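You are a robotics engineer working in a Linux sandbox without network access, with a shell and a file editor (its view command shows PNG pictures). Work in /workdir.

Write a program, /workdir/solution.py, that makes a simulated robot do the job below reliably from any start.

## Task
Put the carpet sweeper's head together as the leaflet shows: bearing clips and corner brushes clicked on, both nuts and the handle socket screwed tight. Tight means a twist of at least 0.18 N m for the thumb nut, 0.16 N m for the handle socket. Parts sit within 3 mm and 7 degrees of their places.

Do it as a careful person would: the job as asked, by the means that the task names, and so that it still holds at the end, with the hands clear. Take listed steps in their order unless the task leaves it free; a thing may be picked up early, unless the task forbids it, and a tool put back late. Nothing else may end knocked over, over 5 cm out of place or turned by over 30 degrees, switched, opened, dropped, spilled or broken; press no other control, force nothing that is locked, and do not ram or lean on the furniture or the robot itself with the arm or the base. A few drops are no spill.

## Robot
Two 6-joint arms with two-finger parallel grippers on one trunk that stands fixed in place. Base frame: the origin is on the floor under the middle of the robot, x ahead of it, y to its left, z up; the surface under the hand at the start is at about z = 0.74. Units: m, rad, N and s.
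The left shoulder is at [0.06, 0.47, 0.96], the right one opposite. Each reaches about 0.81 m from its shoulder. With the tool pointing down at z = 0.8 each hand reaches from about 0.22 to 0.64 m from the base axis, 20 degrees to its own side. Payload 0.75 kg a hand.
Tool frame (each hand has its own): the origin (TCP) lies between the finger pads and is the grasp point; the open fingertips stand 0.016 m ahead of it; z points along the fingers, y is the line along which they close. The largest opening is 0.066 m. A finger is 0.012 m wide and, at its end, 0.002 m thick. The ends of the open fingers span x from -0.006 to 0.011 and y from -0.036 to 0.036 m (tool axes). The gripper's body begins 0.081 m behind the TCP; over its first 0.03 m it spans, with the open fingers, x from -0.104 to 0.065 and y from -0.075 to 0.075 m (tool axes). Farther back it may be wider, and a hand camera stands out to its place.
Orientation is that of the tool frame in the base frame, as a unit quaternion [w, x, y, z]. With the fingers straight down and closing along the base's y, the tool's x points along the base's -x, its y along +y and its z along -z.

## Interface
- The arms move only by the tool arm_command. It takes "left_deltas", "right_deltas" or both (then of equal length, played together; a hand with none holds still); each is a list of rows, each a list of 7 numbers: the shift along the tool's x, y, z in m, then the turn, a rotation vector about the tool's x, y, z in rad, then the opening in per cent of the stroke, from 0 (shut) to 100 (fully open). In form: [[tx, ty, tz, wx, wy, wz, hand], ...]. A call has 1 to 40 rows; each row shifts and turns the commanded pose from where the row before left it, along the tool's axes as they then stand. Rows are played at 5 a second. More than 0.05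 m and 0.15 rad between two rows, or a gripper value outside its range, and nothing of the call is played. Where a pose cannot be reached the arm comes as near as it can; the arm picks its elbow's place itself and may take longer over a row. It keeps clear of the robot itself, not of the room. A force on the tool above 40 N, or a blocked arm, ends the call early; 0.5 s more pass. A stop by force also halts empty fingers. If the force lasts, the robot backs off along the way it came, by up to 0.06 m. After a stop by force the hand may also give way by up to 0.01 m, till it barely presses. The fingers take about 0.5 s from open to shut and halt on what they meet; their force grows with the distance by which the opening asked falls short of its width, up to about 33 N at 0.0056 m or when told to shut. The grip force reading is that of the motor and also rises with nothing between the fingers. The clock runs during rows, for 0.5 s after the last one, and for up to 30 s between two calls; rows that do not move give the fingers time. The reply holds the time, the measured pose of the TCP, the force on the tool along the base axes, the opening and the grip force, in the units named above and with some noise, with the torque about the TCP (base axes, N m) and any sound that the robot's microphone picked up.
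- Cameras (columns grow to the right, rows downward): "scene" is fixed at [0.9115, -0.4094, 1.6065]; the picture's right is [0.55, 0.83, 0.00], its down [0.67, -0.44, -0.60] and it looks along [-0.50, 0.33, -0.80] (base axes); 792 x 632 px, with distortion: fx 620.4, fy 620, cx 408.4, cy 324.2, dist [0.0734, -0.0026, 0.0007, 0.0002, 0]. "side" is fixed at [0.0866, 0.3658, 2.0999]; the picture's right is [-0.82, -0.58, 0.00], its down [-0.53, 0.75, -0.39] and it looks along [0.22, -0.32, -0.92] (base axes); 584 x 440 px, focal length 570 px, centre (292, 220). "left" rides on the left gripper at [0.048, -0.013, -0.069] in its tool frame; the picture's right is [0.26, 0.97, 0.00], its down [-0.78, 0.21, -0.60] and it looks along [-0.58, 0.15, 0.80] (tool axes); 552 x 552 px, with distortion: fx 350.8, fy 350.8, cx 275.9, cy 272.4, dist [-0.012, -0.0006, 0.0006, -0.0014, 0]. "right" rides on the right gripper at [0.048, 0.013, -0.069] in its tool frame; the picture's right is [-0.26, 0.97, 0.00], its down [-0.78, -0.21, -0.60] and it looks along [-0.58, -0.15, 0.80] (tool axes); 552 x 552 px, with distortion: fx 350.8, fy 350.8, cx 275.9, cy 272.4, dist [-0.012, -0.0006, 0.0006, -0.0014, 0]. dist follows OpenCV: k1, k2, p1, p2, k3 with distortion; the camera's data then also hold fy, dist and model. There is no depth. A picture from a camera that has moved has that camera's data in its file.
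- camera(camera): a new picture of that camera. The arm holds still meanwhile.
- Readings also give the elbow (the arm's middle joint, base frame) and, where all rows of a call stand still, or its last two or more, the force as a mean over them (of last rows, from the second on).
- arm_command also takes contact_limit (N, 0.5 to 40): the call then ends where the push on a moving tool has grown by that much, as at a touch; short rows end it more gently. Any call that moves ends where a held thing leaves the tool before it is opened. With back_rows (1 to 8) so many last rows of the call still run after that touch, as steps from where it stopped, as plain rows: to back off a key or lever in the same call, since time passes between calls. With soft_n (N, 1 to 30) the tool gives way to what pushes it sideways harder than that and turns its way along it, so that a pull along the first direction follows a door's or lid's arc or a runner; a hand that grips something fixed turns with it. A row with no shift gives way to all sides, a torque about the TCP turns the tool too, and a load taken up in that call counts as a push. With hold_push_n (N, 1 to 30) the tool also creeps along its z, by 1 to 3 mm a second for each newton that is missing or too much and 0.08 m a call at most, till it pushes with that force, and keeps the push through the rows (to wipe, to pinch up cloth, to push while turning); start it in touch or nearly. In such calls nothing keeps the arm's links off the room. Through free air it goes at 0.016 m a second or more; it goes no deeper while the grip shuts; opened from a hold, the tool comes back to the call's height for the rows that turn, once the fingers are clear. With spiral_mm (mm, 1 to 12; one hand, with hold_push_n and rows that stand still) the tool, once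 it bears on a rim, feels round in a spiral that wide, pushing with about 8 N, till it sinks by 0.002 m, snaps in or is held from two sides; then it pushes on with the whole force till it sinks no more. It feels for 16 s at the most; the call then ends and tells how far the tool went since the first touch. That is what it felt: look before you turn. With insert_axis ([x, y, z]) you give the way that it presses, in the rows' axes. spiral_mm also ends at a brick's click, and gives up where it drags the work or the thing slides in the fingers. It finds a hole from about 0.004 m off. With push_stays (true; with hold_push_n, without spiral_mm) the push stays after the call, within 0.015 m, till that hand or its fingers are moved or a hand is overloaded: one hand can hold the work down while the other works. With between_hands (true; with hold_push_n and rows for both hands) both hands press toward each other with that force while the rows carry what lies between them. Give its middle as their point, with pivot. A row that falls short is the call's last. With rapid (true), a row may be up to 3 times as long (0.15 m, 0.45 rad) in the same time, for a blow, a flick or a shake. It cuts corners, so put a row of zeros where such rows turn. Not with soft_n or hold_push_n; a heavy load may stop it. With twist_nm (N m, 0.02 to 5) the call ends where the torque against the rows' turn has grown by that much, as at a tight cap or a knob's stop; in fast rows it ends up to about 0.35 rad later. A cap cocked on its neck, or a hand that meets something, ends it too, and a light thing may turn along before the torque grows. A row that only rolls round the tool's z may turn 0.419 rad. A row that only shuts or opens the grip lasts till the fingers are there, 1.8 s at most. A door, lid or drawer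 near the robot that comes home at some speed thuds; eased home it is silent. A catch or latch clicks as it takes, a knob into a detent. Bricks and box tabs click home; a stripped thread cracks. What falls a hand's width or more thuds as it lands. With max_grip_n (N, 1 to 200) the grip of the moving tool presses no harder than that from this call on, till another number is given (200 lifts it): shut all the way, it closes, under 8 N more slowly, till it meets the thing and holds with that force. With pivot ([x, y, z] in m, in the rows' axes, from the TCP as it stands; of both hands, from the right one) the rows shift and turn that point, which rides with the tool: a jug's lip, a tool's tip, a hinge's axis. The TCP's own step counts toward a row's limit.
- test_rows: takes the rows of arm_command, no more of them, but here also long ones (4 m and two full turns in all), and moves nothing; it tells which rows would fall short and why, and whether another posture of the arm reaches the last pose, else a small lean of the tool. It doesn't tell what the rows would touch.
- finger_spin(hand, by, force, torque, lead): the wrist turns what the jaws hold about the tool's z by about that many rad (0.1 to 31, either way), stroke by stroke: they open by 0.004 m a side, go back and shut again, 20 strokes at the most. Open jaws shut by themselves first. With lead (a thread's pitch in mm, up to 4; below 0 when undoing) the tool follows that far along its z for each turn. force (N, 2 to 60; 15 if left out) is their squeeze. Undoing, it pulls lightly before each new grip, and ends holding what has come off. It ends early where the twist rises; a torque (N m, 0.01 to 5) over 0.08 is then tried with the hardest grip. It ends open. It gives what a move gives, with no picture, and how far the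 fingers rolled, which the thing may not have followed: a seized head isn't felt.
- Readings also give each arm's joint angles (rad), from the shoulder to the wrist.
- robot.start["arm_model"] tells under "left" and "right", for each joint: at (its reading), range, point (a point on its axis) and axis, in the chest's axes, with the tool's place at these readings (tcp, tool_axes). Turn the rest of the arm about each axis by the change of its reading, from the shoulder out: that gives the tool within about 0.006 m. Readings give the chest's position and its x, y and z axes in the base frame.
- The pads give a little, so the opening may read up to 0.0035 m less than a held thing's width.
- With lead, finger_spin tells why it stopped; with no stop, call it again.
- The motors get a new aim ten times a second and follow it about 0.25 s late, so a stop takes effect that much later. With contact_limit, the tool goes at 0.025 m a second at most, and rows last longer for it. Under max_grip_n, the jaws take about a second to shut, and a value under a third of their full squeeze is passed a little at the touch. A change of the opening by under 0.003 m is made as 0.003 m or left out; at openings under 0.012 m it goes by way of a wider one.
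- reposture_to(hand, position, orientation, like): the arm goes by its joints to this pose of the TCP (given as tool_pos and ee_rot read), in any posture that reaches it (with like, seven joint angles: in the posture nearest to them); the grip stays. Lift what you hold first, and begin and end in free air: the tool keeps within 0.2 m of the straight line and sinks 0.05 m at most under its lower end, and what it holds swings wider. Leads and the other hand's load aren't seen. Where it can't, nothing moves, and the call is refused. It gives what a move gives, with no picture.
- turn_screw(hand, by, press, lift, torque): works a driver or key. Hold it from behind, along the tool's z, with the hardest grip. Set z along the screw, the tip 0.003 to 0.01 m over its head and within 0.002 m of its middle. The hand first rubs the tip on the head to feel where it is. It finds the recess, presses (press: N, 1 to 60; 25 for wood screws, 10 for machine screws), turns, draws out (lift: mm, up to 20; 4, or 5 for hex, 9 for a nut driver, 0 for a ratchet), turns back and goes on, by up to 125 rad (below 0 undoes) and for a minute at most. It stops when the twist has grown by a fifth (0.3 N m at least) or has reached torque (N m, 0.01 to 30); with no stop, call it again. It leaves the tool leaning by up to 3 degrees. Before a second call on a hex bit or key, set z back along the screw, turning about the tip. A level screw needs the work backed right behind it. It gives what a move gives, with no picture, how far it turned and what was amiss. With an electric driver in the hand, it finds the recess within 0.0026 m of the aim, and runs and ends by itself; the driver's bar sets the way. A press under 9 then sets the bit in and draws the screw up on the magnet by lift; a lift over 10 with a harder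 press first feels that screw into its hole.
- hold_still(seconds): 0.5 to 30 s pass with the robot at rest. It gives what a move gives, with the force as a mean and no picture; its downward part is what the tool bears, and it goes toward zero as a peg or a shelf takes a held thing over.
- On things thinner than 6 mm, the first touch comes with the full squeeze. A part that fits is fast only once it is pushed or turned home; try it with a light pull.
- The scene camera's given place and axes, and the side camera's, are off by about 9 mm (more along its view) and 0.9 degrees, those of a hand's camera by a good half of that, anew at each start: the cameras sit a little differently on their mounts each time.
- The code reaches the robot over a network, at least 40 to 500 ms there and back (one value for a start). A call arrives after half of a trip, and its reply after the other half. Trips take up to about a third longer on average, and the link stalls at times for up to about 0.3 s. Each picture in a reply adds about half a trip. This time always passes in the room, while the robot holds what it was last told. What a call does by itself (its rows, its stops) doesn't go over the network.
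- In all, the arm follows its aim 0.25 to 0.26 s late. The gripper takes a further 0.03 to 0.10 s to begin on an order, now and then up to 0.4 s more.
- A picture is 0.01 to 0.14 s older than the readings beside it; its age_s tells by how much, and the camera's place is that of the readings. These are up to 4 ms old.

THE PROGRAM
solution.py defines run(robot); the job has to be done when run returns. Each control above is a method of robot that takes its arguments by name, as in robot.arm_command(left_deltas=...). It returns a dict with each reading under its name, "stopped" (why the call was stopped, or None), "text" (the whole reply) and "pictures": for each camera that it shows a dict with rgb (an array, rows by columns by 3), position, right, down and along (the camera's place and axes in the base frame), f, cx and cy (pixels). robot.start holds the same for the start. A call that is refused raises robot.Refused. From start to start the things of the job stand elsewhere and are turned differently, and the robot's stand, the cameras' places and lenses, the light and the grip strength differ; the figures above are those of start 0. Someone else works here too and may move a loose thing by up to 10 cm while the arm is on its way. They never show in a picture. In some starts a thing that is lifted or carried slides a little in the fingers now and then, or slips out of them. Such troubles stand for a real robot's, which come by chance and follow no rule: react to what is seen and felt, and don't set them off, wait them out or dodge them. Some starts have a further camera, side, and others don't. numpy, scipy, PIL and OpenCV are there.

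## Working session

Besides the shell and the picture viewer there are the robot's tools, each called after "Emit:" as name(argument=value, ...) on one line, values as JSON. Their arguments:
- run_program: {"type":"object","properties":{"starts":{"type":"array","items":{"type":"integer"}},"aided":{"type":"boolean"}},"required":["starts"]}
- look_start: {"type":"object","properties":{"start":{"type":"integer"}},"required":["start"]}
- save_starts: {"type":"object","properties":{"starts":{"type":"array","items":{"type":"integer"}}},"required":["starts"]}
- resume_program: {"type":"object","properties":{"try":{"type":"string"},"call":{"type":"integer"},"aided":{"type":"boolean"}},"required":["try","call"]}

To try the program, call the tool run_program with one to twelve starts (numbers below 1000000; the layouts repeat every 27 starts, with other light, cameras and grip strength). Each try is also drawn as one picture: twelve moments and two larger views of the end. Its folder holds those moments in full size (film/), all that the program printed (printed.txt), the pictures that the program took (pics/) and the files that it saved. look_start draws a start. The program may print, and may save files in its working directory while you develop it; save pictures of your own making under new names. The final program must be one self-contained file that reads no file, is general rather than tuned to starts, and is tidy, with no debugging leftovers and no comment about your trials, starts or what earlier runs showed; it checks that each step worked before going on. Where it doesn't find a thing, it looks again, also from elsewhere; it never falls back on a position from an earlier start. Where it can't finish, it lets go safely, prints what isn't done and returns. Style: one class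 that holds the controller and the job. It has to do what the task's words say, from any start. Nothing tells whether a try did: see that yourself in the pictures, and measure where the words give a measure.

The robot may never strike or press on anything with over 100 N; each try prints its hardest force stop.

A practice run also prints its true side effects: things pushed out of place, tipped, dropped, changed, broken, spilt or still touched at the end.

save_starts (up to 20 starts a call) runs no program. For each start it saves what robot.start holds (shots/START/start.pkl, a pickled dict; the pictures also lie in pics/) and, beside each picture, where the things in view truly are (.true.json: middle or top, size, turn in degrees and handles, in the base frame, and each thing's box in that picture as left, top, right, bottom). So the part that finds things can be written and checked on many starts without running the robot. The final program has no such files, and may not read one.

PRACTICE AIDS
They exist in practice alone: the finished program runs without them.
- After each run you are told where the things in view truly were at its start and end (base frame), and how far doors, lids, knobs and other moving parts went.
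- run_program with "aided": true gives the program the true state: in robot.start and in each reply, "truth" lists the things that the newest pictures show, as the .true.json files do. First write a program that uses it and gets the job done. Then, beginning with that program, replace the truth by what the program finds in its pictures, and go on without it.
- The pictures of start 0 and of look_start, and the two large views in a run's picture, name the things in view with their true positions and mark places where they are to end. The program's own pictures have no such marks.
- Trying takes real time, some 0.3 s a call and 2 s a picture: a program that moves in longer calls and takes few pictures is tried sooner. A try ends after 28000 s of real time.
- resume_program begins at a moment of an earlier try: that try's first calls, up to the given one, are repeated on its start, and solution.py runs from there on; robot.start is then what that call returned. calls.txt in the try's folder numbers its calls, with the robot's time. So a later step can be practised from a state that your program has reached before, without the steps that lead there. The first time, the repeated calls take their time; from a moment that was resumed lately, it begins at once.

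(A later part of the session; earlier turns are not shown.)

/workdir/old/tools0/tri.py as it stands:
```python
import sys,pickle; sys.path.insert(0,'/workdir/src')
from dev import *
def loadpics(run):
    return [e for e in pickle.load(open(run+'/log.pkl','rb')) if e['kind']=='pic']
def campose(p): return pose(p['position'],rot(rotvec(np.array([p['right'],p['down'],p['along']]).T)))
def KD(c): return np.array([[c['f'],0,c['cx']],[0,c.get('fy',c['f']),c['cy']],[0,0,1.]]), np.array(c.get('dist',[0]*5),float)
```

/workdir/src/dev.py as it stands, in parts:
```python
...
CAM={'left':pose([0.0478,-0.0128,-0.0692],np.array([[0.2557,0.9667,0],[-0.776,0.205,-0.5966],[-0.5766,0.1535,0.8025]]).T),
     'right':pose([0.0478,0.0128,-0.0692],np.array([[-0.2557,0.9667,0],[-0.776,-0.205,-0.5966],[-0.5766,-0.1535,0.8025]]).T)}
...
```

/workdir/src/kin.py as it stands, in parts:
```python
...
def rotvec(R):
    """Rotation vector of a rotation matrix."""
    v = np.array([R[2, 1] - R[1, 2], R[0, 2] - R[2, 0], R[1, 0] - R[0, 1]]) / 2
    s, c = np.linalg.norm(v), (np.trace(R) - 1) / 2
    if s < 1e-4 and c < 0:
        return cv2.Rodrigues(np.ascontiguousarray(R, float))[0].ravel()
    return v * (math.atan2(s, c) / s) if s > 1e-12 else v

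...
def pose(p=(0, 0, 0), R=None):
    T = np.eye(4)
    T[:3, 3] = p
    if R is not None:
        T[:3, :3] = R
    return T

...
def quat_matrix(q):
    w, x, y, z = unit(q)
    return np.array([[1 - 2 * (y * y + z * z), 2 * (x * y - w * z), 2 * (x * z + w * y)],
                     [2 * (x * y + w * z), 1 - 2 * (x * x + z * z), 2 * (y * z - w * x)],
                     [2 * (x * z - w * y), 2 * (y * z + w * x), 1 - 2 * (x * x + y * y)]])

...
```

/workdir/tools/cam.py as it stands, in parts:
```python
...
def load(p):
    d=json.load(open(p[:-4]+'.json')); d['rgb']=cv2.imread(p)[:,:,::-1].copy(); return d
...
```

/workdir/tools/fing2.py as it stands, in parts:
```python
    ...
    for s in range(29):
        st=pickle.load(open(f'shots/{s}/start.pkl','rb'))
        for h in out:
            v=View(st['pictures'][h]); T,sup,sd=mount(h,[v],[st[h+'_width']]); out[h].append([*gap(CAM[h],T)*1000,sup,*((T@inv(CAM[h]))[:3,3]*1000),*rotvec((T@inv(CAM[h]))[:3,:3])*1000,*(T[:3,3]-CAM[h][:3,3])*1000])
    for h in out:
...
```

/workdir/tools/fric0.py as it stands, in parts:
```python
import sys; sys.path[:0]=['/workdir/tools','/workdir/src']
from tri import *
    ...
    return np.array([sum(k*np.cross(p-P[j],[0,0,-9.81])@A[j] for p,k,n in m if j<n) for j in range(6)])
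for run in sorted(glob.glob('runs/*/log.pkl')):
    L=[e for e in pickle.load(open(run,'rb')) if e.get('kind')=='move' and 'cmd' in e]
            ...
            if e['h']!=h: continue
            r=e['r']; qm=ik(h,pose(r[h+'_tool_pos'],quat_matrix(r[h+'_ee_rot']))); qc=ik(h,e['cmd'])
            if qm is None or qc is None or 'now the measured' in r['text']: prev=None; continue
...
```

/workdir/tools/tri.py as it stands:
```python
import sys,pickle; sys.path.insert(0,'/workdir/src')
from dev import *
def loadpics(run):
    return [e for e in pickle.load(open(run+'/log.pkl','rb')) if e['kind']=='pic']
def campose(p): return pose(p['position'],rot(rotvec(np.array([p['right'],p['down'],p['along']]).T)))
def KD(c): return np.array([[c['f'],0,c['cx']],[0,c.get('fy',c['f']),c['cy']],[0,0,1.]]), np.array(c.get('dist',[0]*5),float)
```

```bash
cd /workdir; python - <<'E'
import sys; sys.path[:0]=['/workdir/tools','/workdir/src']
from tri import *
import glob,re
seen=set()
for run in sorted(glob.glob('runs/*/log.pkl')):
    for e in pickle.load(open(run,'rb')):
        r=e.get('r') if isinstance(e,dict) else None
        if not r or 'text' not in r: continue
        for l in r['text'].split('\n'):
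            k=re.sub(r'[-\d.]+','#',l)
            if k not in seen: seen.add(k); print(run[5:8],l[:420])
print([k for k in r])
for s in (0,5,11,17,23):
    st=pickle.load(open(f'shots/{s}/start.pkl','rb'))
    for h in('left','right'):
        p=st['pictures'][h]; T=pose(st[h+'_tool_pos'],quat_matrix(st[h+'_ee_rot'])); D=inv(CAM[h])@inv(T)@campose(p); print(s,h,D[:3,3]*1000,rotvec(D[:3,:3])*1000,p['f'],p['cx'],p['rgb'].shape,T[:3,3],st['chest position'])
E
grep -h "fall short\|reach" runs/010_start3/printed.txt | cut -c1-200 | sed -n '1,84p' | awk 'NR%3!=0' | cut -c1-150 | head -60
```

```text
005 time: 2.4
005 left_tool_pos: [0.3412, 0.0957, 1.0254]
005 left_ee_rot: [-0.003, 0.0, 1.0, 0.004]
005 left_force: [-2.0, 2.8, -2.7]
005 left_moment: [-0.21, -0.13, -0.02]
005 left_width: 0.0659
005 left_gripper_force: 0.0
005 left_joint angles: [0.927, 0.396, 0.0, 1.136, 0.0, 1.621, 0.925]
005 left_elbow: [0.1629, 0.333, 1.2139]
005 right_tool_pos: [0.3007, -0.4185, 0.998]
005 right_ee_rot: [-0.009, -0.002, 1.0, 0.002]
005 right_force: [7.6, 1.4, 3.0]
005 right_moment: [-0.09, 0.22, 0.0]
005 right_width: 0.0659
005 right_gripper_force: 0.1
005 right_joint angles: [0.206, -0.339, 0.0, 2.128, 0.007, 1.368, 0.201]
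005 right_elbow: [0.0169, -0.4789, 1.2629]
005 right joints allow a turn about the tool's z of: [2.793, -3.142]
005 chest position: [-0.0003, 0.0002, 0.9599]
005 chest axes: [[1.0, 0.0, 0.0], [0.0, 1.0, 0.0], [0.0, 0.0, 1.0]]
005 left joints allow a turn about the tool's z of: [4.887, -1.047]
005 left_mean force: [0.83, -0.32, -0.18]
005 right_mean force: [7.99, 0.74, 1.44]
009 stops so far: 1, the hardest at 45 N
009 stopped in row 6 (right hand): the force on the tool passed its limit at 45 N (the readings are from after the stop); the commanded pose is now the measured one
['stopped', 'text', 'time', 'left_tool_pos', 'left_ee_rot', 'left_force', 'left_moment', 'left_width', 'left_gripper_force', 'left_joint angles', 'left_elbow', 'right_tool_pos', 'right_ee_rot', 'right_force', 'right_moment', 'right_width', 'right_gripper_force', 'right_joint angles', 'right_elbow', "right joints allow a turn about the tool's z of", 'chest position', 'chest axes', 'truth']
0 left [0.149  0.1231 0.1533] [0.2694 0.747  0.7462] 350.8 275.9 (552, 552, 3) [0.343  0.0855 1.0097] [-0.0001, -0.0, 0.9599]
0 right [-1.0619 -0.0356  0.1582] [-1.1398  0.6149  1.8013] 350.8 275.9 (552, 552, 3) [ 0.4386 -0.3022  1.0312] [-0.0001, -0.0, 0.9599]
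5 left [-0.1862  0.0273 -0.1699] [1.1602 0.8799 0.6164] 350.8 275.9 (552, 552, 3) [0.3487 0.06   0.9734] [-0.0, -0.0002, 0.9601]
5 right [ 0.4199 -0.363  -0.4204] [ 1.1014  1.3295 -0.7856] 350.8 275.9 (552, 552, 3) [ 0.3511 -0.2278  1.0644] [-0.0, -0.0002, 0.9601]
11 left [0.3101 0.1477 0.0168] [-0.2404 -2.1171 -0.3941] 350.8 275.9 (552, 552, 3) [0.3491 0.0611 1.0183] [-0.0001, 0.0001, 0.96]
11 right [-0.6766  0.5927  0.705 ] [-1.0857 -0.1303  0.8225] 350.8 275.9 (552, 552, 3) [ 0.471  -0.3678  1.0215] [-0.0001, 0.0001, 0.96]
17 left [ 0.0032 -0.0219  0.1106] [-0.5901  0.8094  1.437 ] 350.8 275.9 (552, 552, 3) [0.3364 0.1105 1.0283] [-0.0001, -0.0001, 0.96]
17 right [-1.2324 -0.6    -0.0821] [ 0.0305 -0.15    1.1437] 350.8 275.9 (552, 552, 3) [ 0.359  -0.2148  1.0648] [-0.0001, -0.0001, 0.96]
23 left [ 0.1059 -0.2647  0.0308] [2.0761 0.8495 0.1607] 350.8 275.9 (552, 552, 3) [0.3455 0.0801 1.0404] [-0.0, 0.0001, 0.9601]
23 right [-0.1081  0.8796  0.8969] [-0.7853 -1.4403 -0.0805] 350.8 275.9 (552, 552, 3) [ 0.3678 -0.199   1.007 ] [-0.0, 0.0001, 0.9601]
0.19 0.0 0 right hand would fall short: row 1 (row 1: joint 6 at its end (1 is at the shoulder); short by 0.181 m and 2.199 rad; no clear posture reac
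0.19 0.0 1.57 right hand would fall short: row 1 (row 1: the arm would meet the robot's body; short by 0.056 m and 0.471 rad; no clear posture reaches
0.19 0.2 0 right hand would fall short: row 1 (row 1: joint 6 at its end (1 is at the shoulder); short by 0.186 m and 2.251 rad; no clear posture reac
0.19 0.2 1.57 right hand would fall short: row 1 (row 1: the arm would meet the robot's body; short by 0.057 m and 0.471 rad; no clear posture reaches
0.19 0.3 0 right hand would fall short: row 1 (row 1: joint 6 at its end (1 is at the shoulder); short by 0.236 m and 2.269 rad; no clear posture reac
0.19 0.3 1.57 right hand would fall short: row 1 (row 1: the arm would meet the robot's body; short by 0.071 m and 0.471 rad; no clear posture reaches
0.19 0.36 0 right hand would fall short: row 1 (row 1: joint 6 at its end (1 is at the shoulder); short by 0.274 m and 2.286 rad; no clear posture rea
0.19 0.36 1.57 right hand would fall short: row 1 (row 1: the arm would meet the robot's body; short by 0.083 m and 0.471 rad; no clear posture reache
0.19 0.42 0 right hand would fall short: row 1 (row 1: joint 6 at its end (1 is at the shoulder); short by 0.316 m and 2.304 rad; no clear posture rea
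0.19 0.42 1.57 right hand would fall short: row 1 (row 1: the arm would meet the robot's body; short by 0.096 m and 0.471 rad; no clear posture reache
0.19 0.5 0 right hand would fall short: row 1 (row 1: joint 6 at its end (1 is at the shoulder); short by 0.377 m and 2.321 rad; no clear posture reac
0.19 0.5 1.57 right hand would fall short: row 1 (row 1: the arm would meet the robot's body; short by 0.117 m and 0.489 rad; no clear posture reaches
0.19 0.58 0 right hand would fall short: row 1 (row 1: joint 6 at its end (1 is at the shoulder); short by 0.441 m and 2.339 rad; no clear posture rea
0.19 0.58 1.57 right hand would fall short: row 1 (row 1: the arm would meet the robot's body; short by 0.145 m and 0.524 rad; no clear posture reache
0.21 0.0 0 right hand would fall short: row 1 (row 1: joint 6 at its end (1 is at the shoulder); short by 0.173 m and 2.217 rad; another posture of th
0.21 0.0 1.57 right hand would fall short: row 1 (row 1: the arm would meet the robot's body; short by 0.038 m and 0.332 rad; no clear posture reaches
0.21 0.2 0 right hand would fall short: row 1 (row 1: joint 6 at its end (1 is at the shoulder); short by 0.177 m and 2.251 rad; another posture of th
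0.21 0.2 1.57 right hand would fall short: row 1 (row 1: the arm would meet the robot's body; short by 0.039 m and 0.332 rad; no clear posture reaches
0.21 0.3 0 right hand would fall short: row 1 (row 1: joint 6 at its end (1 is at the shoulder); short by 0.229 m and 2.286 rad; another posture of th
0.21 0.3 1.57 right hand would fall short: row 1 (row 1: the arm would meet the robot's body; short by 0.05 m and 0.349 rad; no clear posture reaches 
0.21 0.36 0 right hand would fall short: row 1 (row 1: joint 6 at its end (1 is at the shoulder); short by 0.268 m and 2.304 rad; another posture of t
0.21 0.36 1.57 right hand would fall short: row 1 (row 1: the arm would meet the robot's body; short by 0.059 m and 0.349 rad; no clear posture reache
0.21 0.42 0 right hand would fall short: row 1 (row 1: joint 6 at its end (1 is at the shoulder); short by 0.31 m and 2.304 rad; no clear posture reac
0.21 0.42 1.57 right hand would fall short: row 1 (row 1: the arm would meet the robot's body; short by 0.069 m and 0.349 rad; no clear posture reache
0.21 0.5 0 right hand would fall short: row 1 (row 1: joint 6 at its end (1 is at the shoulder); short by 0.373 m and 2.339 rad; no clear posture reac
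0.21 0.5 1.57 right hand would fall short: row 1 (row 1: the arm would meet the robot's body; short by 0.095 m and 0.401 rad; no clear posture reaches
0.21 0.58 0 right hand would fall short: row 1 (row 1: joint 6 at its end (1 is at the shoulder); short by 0.437 m and 2.356 rad; another posture of t
0.21 0.58 1.57 right hand would fall short: row 1 (row 1: the arm would meet the robot's body; short by 0.12 m and 0.436 rad; no clear posture reaches
0.23 0.0 0 right hand would fall short: row 1 (row 1: joint 6 at its end (1 is at the shoulder); short by 0.164 m and 2.217 rad; another posture of th
0.23 0.0 1.57 right hand would fall short: row 1 (row 1: the arm would meet the robot's body; short by 0.011 m and 0.105 rad; no clear posture reaches
0.23 0.2 0 right hand would fall short: row 1 (row 1: joint 6 at its end (1 is at the shoulder); short by 0.169 m and 2.251 rad; another posture of th
0.23 0.2 1.57 right hand would fall short: row 1 (row 1: the arm would meet the robot's body; short by 0.011 m and 0.105 rad; no clear posture reaches
0.23 0.3 0 right hand would fall short: row 1 (row 1: joint 6 at its end (1 is at the shoulder); short by 0.223 m and 2.286 rad; another posture of th
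0.23 0.3 1.57 right hand would fall short: row 1 (row 1: the arm would meet the robot's body; short by 0.015 m and 0.105 rad; no clear posture reaches
0.23 0.36 0 right hand would fall short: row 1 (row 1: joint 6 at its end (1 is at the shoulder); short by 0.263 m and 2.304 rad; another posture of t
0.23 0.36 1.57 right hand would fall short: row 1 (row 1: the arm would meet the robot's body; short by 0.017 m and 0.105 rad; no clear posture reache
0.23 0.42 0 right hand would fall short: row 1 (row 1: joint 6 at its end (1 is at the shoulder); short by 0.308 m and 2.321 rad; another posture of t
0.23 0.42 1.57 right hand would fall short: row 1 (row 1: the arm would meet the robot's body; short by 0.02 m and 0.105 rad; no clear posture reaches
0.23 0.5 0 right hand would fall short: row 1 (row 1: joint 6 at its end (1 is at the shoulder); short by 0.37 m and 2.339 rad; no clear posture reach
0.23 0.5 1.57 right hand would fall short: row 1 (row 1: the arm would meet the robot's body; short by 0.052 m and 0.227 rad; no clear posture reaches
0.23 0.58 0 right hand would fall short: row 1 (row 1: joint 6 at its end (1 is at the shoulder); short by 0.434 m and 2.356 rad; another posture of t
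0.23 0.58 1.57 right hand would fall short: row 1 (row 1: the arm would meet the robot's body; short by 0.026 m and 0.105 rad; no clear posture reache
0.26 0.0 0 right hand would fall short: row 1 (row 1: joint 6 at its end (1 is at the shoulder); short by 0.155 m and 2.217 rad; another posture of th
0.26 0.0 1.57 every row is in reach
0.26 0.2 0 right hand would fall short: row 1 (row 1: joint 6 at its end (1 is at the shoulder); short by 0.161 m and 2.269 rad; another posture of th
0.26 0.2 1.57 every row is in reach
0.26 0.3 0 right hand would fall short: row 1 (row 1: joint 6 at its end (1 is at the shoulder); short by 0.217 m and 2.304 rad; another posture of th
0.26 0.3 1.57 every row is in reach
0.26 0.36 0 right hand would fall short: row 1 (row 1: joint 6 at its end (1 is at the shoulder); short by 0.257 m and 2.304 rad; another posture of t
0.26 0.36 1.57 every row is in reach
0.26 0.42 0 right hand would fall short: row 1 (row 1: joint 6 at its end (1 is at the shoulder); short by 0.303 m and 2.321 rad; another posture of t
0.26 0.42 1.57 every row is in reach
0.26 0.5 0 right hand would fall short: row 1 (row 1: joint 6 at its end (1 is at the shoulder); short by 0.366 m and 2.339 rad; another posture of th
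0.26 0.5 1.57 every row is in reach
0.26 0.58 0 right hand would fall short: row 1 (row 1: joint 6 at its end (1 is at the shoulder); short by 0.431 m and 2.356 rad; another posture of t
0.26 0.58 1.57 every row is in reach
```

```bash
cd /workdir; ls; wc -l src/*.py tools/*.py
```

```text
old
pics
runs
shots
solution.py
src
start0
tools
v
   71 src/dev.py
   95 src/kin.py
   90 src/models.py
   99 src/shapes.py
  134 src/vision.py
   19 tools/ba0.py
    9 tools/cam.py
   19 tools/col0.py
    4 tools/crop.py
   18 tools/draw.py
    5 tools/dump.py
   19 tools/fing0.py
   39 tools/fing1.py
   49 tools/fing2.py
   48 tools/fit0.py
   60 tools/fit1.py
   26 tools/fit2.py
   24 tools/fric0.py
   45 tools/models0.py
   50 tools/models1.py
   10 tools/mos.py
   16 tools/ortho.py
   52 tools/pfit.py
   17 tools/plot.py
    6 tools/tri.py
   13 tools/zoom.py
   10 tools/zz.py
 1047 total
```

```bash
cd /workdir; cat src/kin.py src/dev.py src/shapes.py
```

```text
import math
import numpy as np
import cv2

def rot(v):
    """Rotation matrix of a rotation vector."""
    return cv2.Rodrigues(np.asarray(v, float).reshape(3))[0]

def rotvec(R):
    """Rotation vector of a rotation matrix."""
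    v = np.array([R[2, 1] - R[1, 2], R[0, 2] - R[2, 0], R[1, 0] - R[0, 1]]) / 2
    s, c = np.linalg.norm(v), (np.trace(R) - 1) / 2
    if s < 1e-4 and c < 0:
        return cv2.Rodrigues(np.ascontiguousarray(R, float))[0].ravel()
    return v * (math.atan2(s, c) / s) if s > 1e-12 else v

def rx(a):
    c, s = math.cos(a), math.sin(a)
    return np.array([[1, 0, 0], [0, c, -s], [0, s, c]])

def ry(a):
    c, s = math.cos(a), math.sin(a)
    return np.array([[c, 0, s], [0, 1, 0], [-s, 0, c]])

def rz(a):
    c, s = math.cos(a), math.sin(a)
    return np.array([[c, -s, 0], [s, c, 0], [0, 0, 1]])

def pose(p=(0, 0, 0), R=None):
    T = np.eye(4)
    T[:3, 3] = p
    if R is not None:
        T[:3, :3] = R
    return T

def inv(T):
    return pose(-T[:3, :3].T @ T[:3, 3], T[:3, :3].T)

def apply(T, P):
    return np.asarray(P, float) @ T[:3, :3].T + T[:3, 3]

def unit(v):
    v = np.asarray(v, float)
    return v / (np.linalg.norm(v, axis=-1, keepdims=True) + 1e-12)

def quat_matrix(q):
    w, x, y, z = unit(q)
    return np.array([[1 - 2 * (y * y + z * z), 2 * (x * y - w * z), 2 * (x * z + w * y)],
                     [2 * (x * y + w * z), 1 - 2 * (x * x + z * z), 2 * (y * z - w * x)],
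                     [2 * (x * z - w * y), 2 * (y * z + w * x), 1 - 2 * (x * x + y * y)]])

def wrap(a):
    return (a + np.pi) % (2 * np.pi) - np.pi

UPPER, FORE, HAND = math.hypot(0.3, 0.06), 0.3, 0.2
CRANK = math.atan2(0.06, 0.3)
SHOULDER = {'left': np.array([0.06, 0.47, 0.96]), 'right': np.array([0.06, -0.47, 0.96])}
SIGN = {'left': np.array([-1, 1, 1, -1, 1, -1.]), 'right': np.ones(6)}
LOW = np.array([-3.05, -1.81, CRANK, -3.05, -1.83, -3.05])
HIGH = np.array([3.05, 1.22, 3.1, 3.05, 2.19, 3.05])
FLANGE = ry(np.pi / 2)

def chain(hand, q):
    """Tool pose, and the points and axes of the six joints."""
    s = SHOULDER[hand]
    R0 = rz(q[0])
    elbow = s + R0 @ ry(q[1]) @ np.array([0.06, 0, 0.3])
    R2 = R0 @ ry(q[1] + q[2] - np.pi / 2)
    wrist = elbow + R2[:, 0] * FORE
    R3 = R2 @ rx(q[3])
    R4 = R3 @ ry(q[4])
    T = pose(wrist + R4[:, 0] * HAND, R4 @ rx(q[5]) @ FLANGE)
    return T, np.array([s, s, elbow, wrist, wrist, wrist]), np.array([R0[:, 2], R0[:, 1], R0[:, 1], R2[:, 0], R3[:, 1], R4[:, 0]])

def fk(hand, q):
    return chain(hand, q)[0]

def jacobian(hand, q):
    T, P, A = chain(hand, q)
    return np.vstack([np.cross(A, T[:3, 3] - P).T, A.T])

def stretch(hand, T):
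    return np.linalg.norm(T[:3, 3] - HAND * T[:3, 2] - SHOULDER[hand])

def ik(hand, T):
    """Joint angles for a tool pose, with the elbow up; None if out of reach."""
    w = T[:3, 3] - HAND * T[:3, 2] - SHOULDER[hand]
    d = math.sqrt(w @ w)
    if not 0.12 < d < UPPER + FORE:
        return None
    bend = math.acos((d * d - UPPER ** 2 - FORE ** 2) / (2 * UPPER * FORE))
    rise = math.asin(w[2] / d) + math.atan2(FORE * math.sin(bend), UPPER + FORE * math.cos(bend))
    q0, q1, q2 = math.atan2(w[1], w[0]), np.pi / 2 - CRANK - rise, bend + CRANK
    M = (rz(q0) @ ry(q1 + q2 - np.pi / 2)).T @ T[:3, :3] @ FLANGE.T
    return np.array([q0, q1, q2, math.atan2(M[1, 0], -M[2, 0]), math.acos(min(1, max(-1, M[0, 0]))), math.atan2(M[0, 1], M[0, 2])])
import pickle, time
import numpy as np
from kin import *
np.set_printoptions(precision=4,suppress=True,linewidth=170)
CAM={'left':pose([0.0478,-0.0128,-0.0692],np.array([[0.2557,0.9667,0],[-0.776,0.205,-0.5966],[-0.5766,0.1535,0.8025]]).T),
     'right':pose([0.0478,0.0128,-0.0692],np.array([[-0.2557,0.9667,0],[-0.776,-0.205,-0.5966],[-0.5766,-0.1535,0.8025]]).T)}
for h in CAM: CAM[h][:3,:3]=rot(rotvec(CAM[h][:3,:3]))
HULL=np.array([[x,y,z] for x in(-0.104,0.065) for y in(-.075,.075) for z in(-.081,-.13)]+[[0,.036,.016],[0,-.036,.016]])
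def tool(p,tilt,head,roll=0):
    "tool leaning by tilt toward heading; roll 0: camera underneath"
    return pose(p,rz(head)@ry(np.pi-tilt)@rz(roll))
def reachable(h,T,m=0.598):
    q=ik(h,T)
    return q is not None and stretch(h,T)<m and np.all(q>LOW+.05) and np.all(q<HIGH-.05) and q[4]>0.15
def look_pose(h,target,dirn,dist,zmin=0.85):
    best=None; rng=np.random.default_rng(0); target=np.array(target); dirn=unit(dirn)
    for i in range(6000):
        a=unit(dirn+rng.normal(size=3)*rng.choice([.05,.2,.5])); d=dist*np.exp(rng.normal()*.2)
        r=rng.uniform(-np.pi,np.pi)
        x=unit(np.cross(a,[.01,.02,1])); R=np.array([x,np.cross(a,x),a]).T@rz(r)@rx(-0.25)
        T=pose(target-a*d,R)@inv(CAM[h])
        if apply(T,HULL)[:,2].min()<zmin or not reachable(h,T): continue
        q=ik(h,T)
        c=(1-a@dirn)*8+np.log(d/dist)**2*4+0.01*q[5]**2+0.02*q[3]**2
        if best is None or c<best[0]: best=(c,T)
    return best[1]
class Dev:
    def __init__(s,robot):
        s.robot=robot; s.r=robot.start; s.log=[]; s.g={}
        s.cmd={h:s.meas(h) for h in('left','right')}
        for h in s.cmd: s.g[h]=min(100,s.r[h+'_width']/0.066*100)
    def meas(s,h): return pose(s.r[h+'_tool_pos'],quat_matrix(s.r[h+'_ee_rot']))
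    def qm(s,h): return np.delete(s.r[h+'_joint angles'],2)*SIGN[h]
    def rows(s,h,Ts,g):
        rows=[];C=s.cmd[h]
        for T in Ts:
            D=inv(C)@T; rows.append([float(x) for x in [*D[:3,3],*rotvec(D[:3,:3]),g]]); C=T
        return rows
    def play(s,h,Ts,g=None,quiet=False,**kw):
        if g is not None: s.g[h]=g
        for i in range(0,len(Ts),40):
            rows=s.rows(h,Ts[i:i+40],s.g[h])
            s.r=s.robot.arm_command(**{h+'_deltas':rows},**kw); s.cmd[h]=Ts[i:i+40][-1]
            s.log.append(dict(kind='move',h=h,cmd=s.cmd[h],r={k:v for k,v in s.r.items() if k!='pictures'}))
            if 'now the measured' in s.r['text']:
                for k in s.cmd: s.cmd[k]=s.meas(k)
            if s.r['stopped']: break
        M=s.meas(h)
        if not quiet: print(h,'t',s.r['time'],'at',M[:3,3],'err',(M[:3,3]-s.cmd[h][:3,3])*1e3,np.degrees(rotvec(M[:3,:3]@s.cmd[h][:3,:3].T)).round(2),'F',s.r[h+'_force'],'w',s.r[h+'_width'],s.r['stopped'] or '',s.extra())
        return s.r
    def extra(s):
        std=('time','left_','right_','chest','left joints','right joints')
        return [l for l in s.r['text'].split('\n') if not l.startswith(std)]
    def joint(s,h,T,g=None,**kw):
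        q0=ik(h,s.cmd[h]); q1=ik(h,T); n=1
        while True:
            Ts=[fk(h,q0+(q1-q0)*(i+1)/n) for i in range(n)]
            r=np.array(s.rows(h,Ts,0))
            if np.linalg.norm(r[:,:3],axis=1).max()<0.04 and np.linalg.norm(r[:,3:6],axis=1).max()<0.14: break
            n+=1
        return s.play(h,Ts+[Ts[-1]],g,**kw)
    def line(s,h,T,g=None,step=0.02,hold=1,**kw):
        A=s.cmd[h]; w=rotvec(A[:3,:3].T@T[:3,:3]); d=T[:3,3]-A[:3,3]
        n=int(max(np.linalg.norm(d)/step,np.linalg.norm(w)/0.12))+1
        Ts=[pose(A[:3,3]+d*(i+1)/n,A[:3,:3]@rot(w*(i+1)/n)) for i in range(n)]
        return s.play(h,Ts+[T]*hold,g,**kw)
    def pic(s,c,tag=''):
        r=s.robot.camera(camera=c); p=r['pictures'][c]
        s.log.append(dict(kind='pic',c=c,tag=tag,pic=p,r={k:v for k,v in s.r.items() if k!='pictures'},truth=r.get('truth')))
        return p
    def save(s): pickle.dump(s.log,open('log.pkl','wb'))
import itertools
import numpy as np
from scipy.spatial import ConvexHull
from kin import *

MAT, TABLE, DARK, WOOD, YELLOW, BLUE, RED, STEEL, CREAM, BRASS, GREY, ANY = range(12)
BOTH = (-1, 1)


def solid(corners, colour, sharp=True):
    """A convex solid, in mm; only a sharp one shows its edges in a picture."""
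    return np.array(corners, float) / 1000, colour, sharp


def box(x, y, z, colour, sharp=True):
    return solid(list(itertools.product(x, y, z)), colour, sharp)


def cylinder(axis, span, radius, colour, at=(0, 0), sharp=True):
    """A cylinder along an axis (0, 1 or 2); at holds its two other coordinates."""
    sides = 12 if radius < 5 else 24
    turn = np.arange(sides) * 2 * np.pi / sides
    ring = np.column_stack([np.cos(turn), np.sin(turn)]) * radius * (1 + 3.3 / sides ** 2) + at
    return solid(np.vstack([np.insert(ring, axis, end, axis=1) for end in span]), colour, sharp)


class Shape:
    """A rigid thing made of convex solids, with points along its edges."""

    def __init__(self, solids, step=0.002):
        planes, edges = [], []
        for i, (corners, _, _) in enumerate(solids):
            hull = ConvexHull(corners)
            planes.append(np.unique(hull.equations.round(6), axis=0))
            normal = hull.equations[:, :3]
            for (f, k), g in np.ndenumerate(hull.neighbors):
                if f < g and normal[f] @ normal[g] < 0.9999:
                    a, b = corners[np.delete(hull.simplices[f], k)]
                    n = max(1, round(np.linalg.norm(b - a) / step))
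                    along = a + (np.arange(n)[:, None] + 0.5) / n * (b - a)
                    edges.append(np.hstack([along, np.tile([*(b - a) / n, *normal[f], *normal[g], i], (n, 1))]))
        self.corners = np.vstack([s[0] for s in solids])
        self.low, self.high = self.corners.min(0), self.corners.max(0)
        self.colour = np.array([s[1] for s in solids])
        self.planes = np.vstack(planes).astype(np.float32)
        self.first = np.cumsum([0] + [len(p) for p in planes[:-1]])
        P, tangent, a, b, number = np.hsplit(np.vstack(edges), [3, 6, 9, 12])
        number = number.ravel().astype(int)
        over_a, over_b = (self._filling(P + 2e-4 * unit(d)) for d in (a - b, b - a))
        crease = (a * b).sum(1) < 0.8
        seam = crease & ((over_a < 0) != (over_b < 0)) & (np.maximum(over_a, over_b) == self.colour[number])
        seam &= self._filling(P + 2e-4 * (a + b)) < 0
        buried = (over_a >= 0) & (over_b >= 0)
        keep = np.array([s[2] for s in solids])[number] & ~seam & ~buried
        self.point, self.tangent, self.crease = P[keep], tangent[keep], crease[keep]
        self.faces = a[keep], b[keep]
        cell = np.unique(np.floor(P[~buried] / 0.003), axis=0, return_index=True)[1]
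        self.skin = P[~buried][cell]

    def _outside(self, P):
        """How far each point lies outside of each solid."""
        return np.maximum.reduceat(P.astype(np.float32) @ self.planes[:, :3].T + self.planes[:, 3], self.first, axis=1)

    def _filling(self, P):
        d = self._outside(P)
        return np.where(d.min(1) < 0, self.colour[d.argmin(1)], -1)

    def distance(self, P, most):
        """Least distance of the points from the shape, up to most; negative within it."""
        P = P[np.all((P > self.low - most) & (P < self.high + most), axis=1)]
        return float(self._outside(P).min(initial=most)) if len(P) else most

    def outline(self, eye):
        """Which edge points are on a crease or a rim as seen from eye."""
        a, b = (((eye - self.point) * n).sum(1) > 0 for n in self.faces)
        return np.flatnonzero((a != b) | (self.crease & a))

    def cast(self, eye, rays, shrink=0.0):
        """For each ray, how many of its lengths away it meets the shape, and the colour there."""
        rays = np.where(np.abs(rays) < 1e-9, 1e-9, rays)
        depth, colour = np.full(len(rays), np.inf), np.full(len(rays), ANY)
        a, b = (self.low - eye) / rays, (self.high - eye) / rays
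        near = np.flatnonzero(np.maximum(np.minimum(a, b).max(1), 0) < np.maximum(a, b).min(1))
        height = (self.planes @ [*eye, 1] + shrink).astype(np.float32)
        for k in np.array_split(near, -(-len(near) // 1000)) if len(near) else ():
            fall = rays[k].astype(np.float32) @ -self.planes[:, :3].T + np.float32(1e-12)
            t = height / fall
            enter = np.maximum.reduceat(np.where(fall > 0, t, 0), self.first, axis=1)
            leave = np.minimum.reduceat(np.where(fall < 0, t, 1e6), self.first, axis=1)
            enter[enter >= leave] = np.inf
            depth[k], colour[k] = enter.min(1), self.colour[enter.argmin(1)]
        return depth, colour


class Body:
    """A thing or a camera: its pose, and the covariance of a step from that pose."""

    def __init__(self, T, kind='', shape=None, doubt=None):
        self.T, self.kind, self.shape, self.doubt = T, kind, shape, doubt
```

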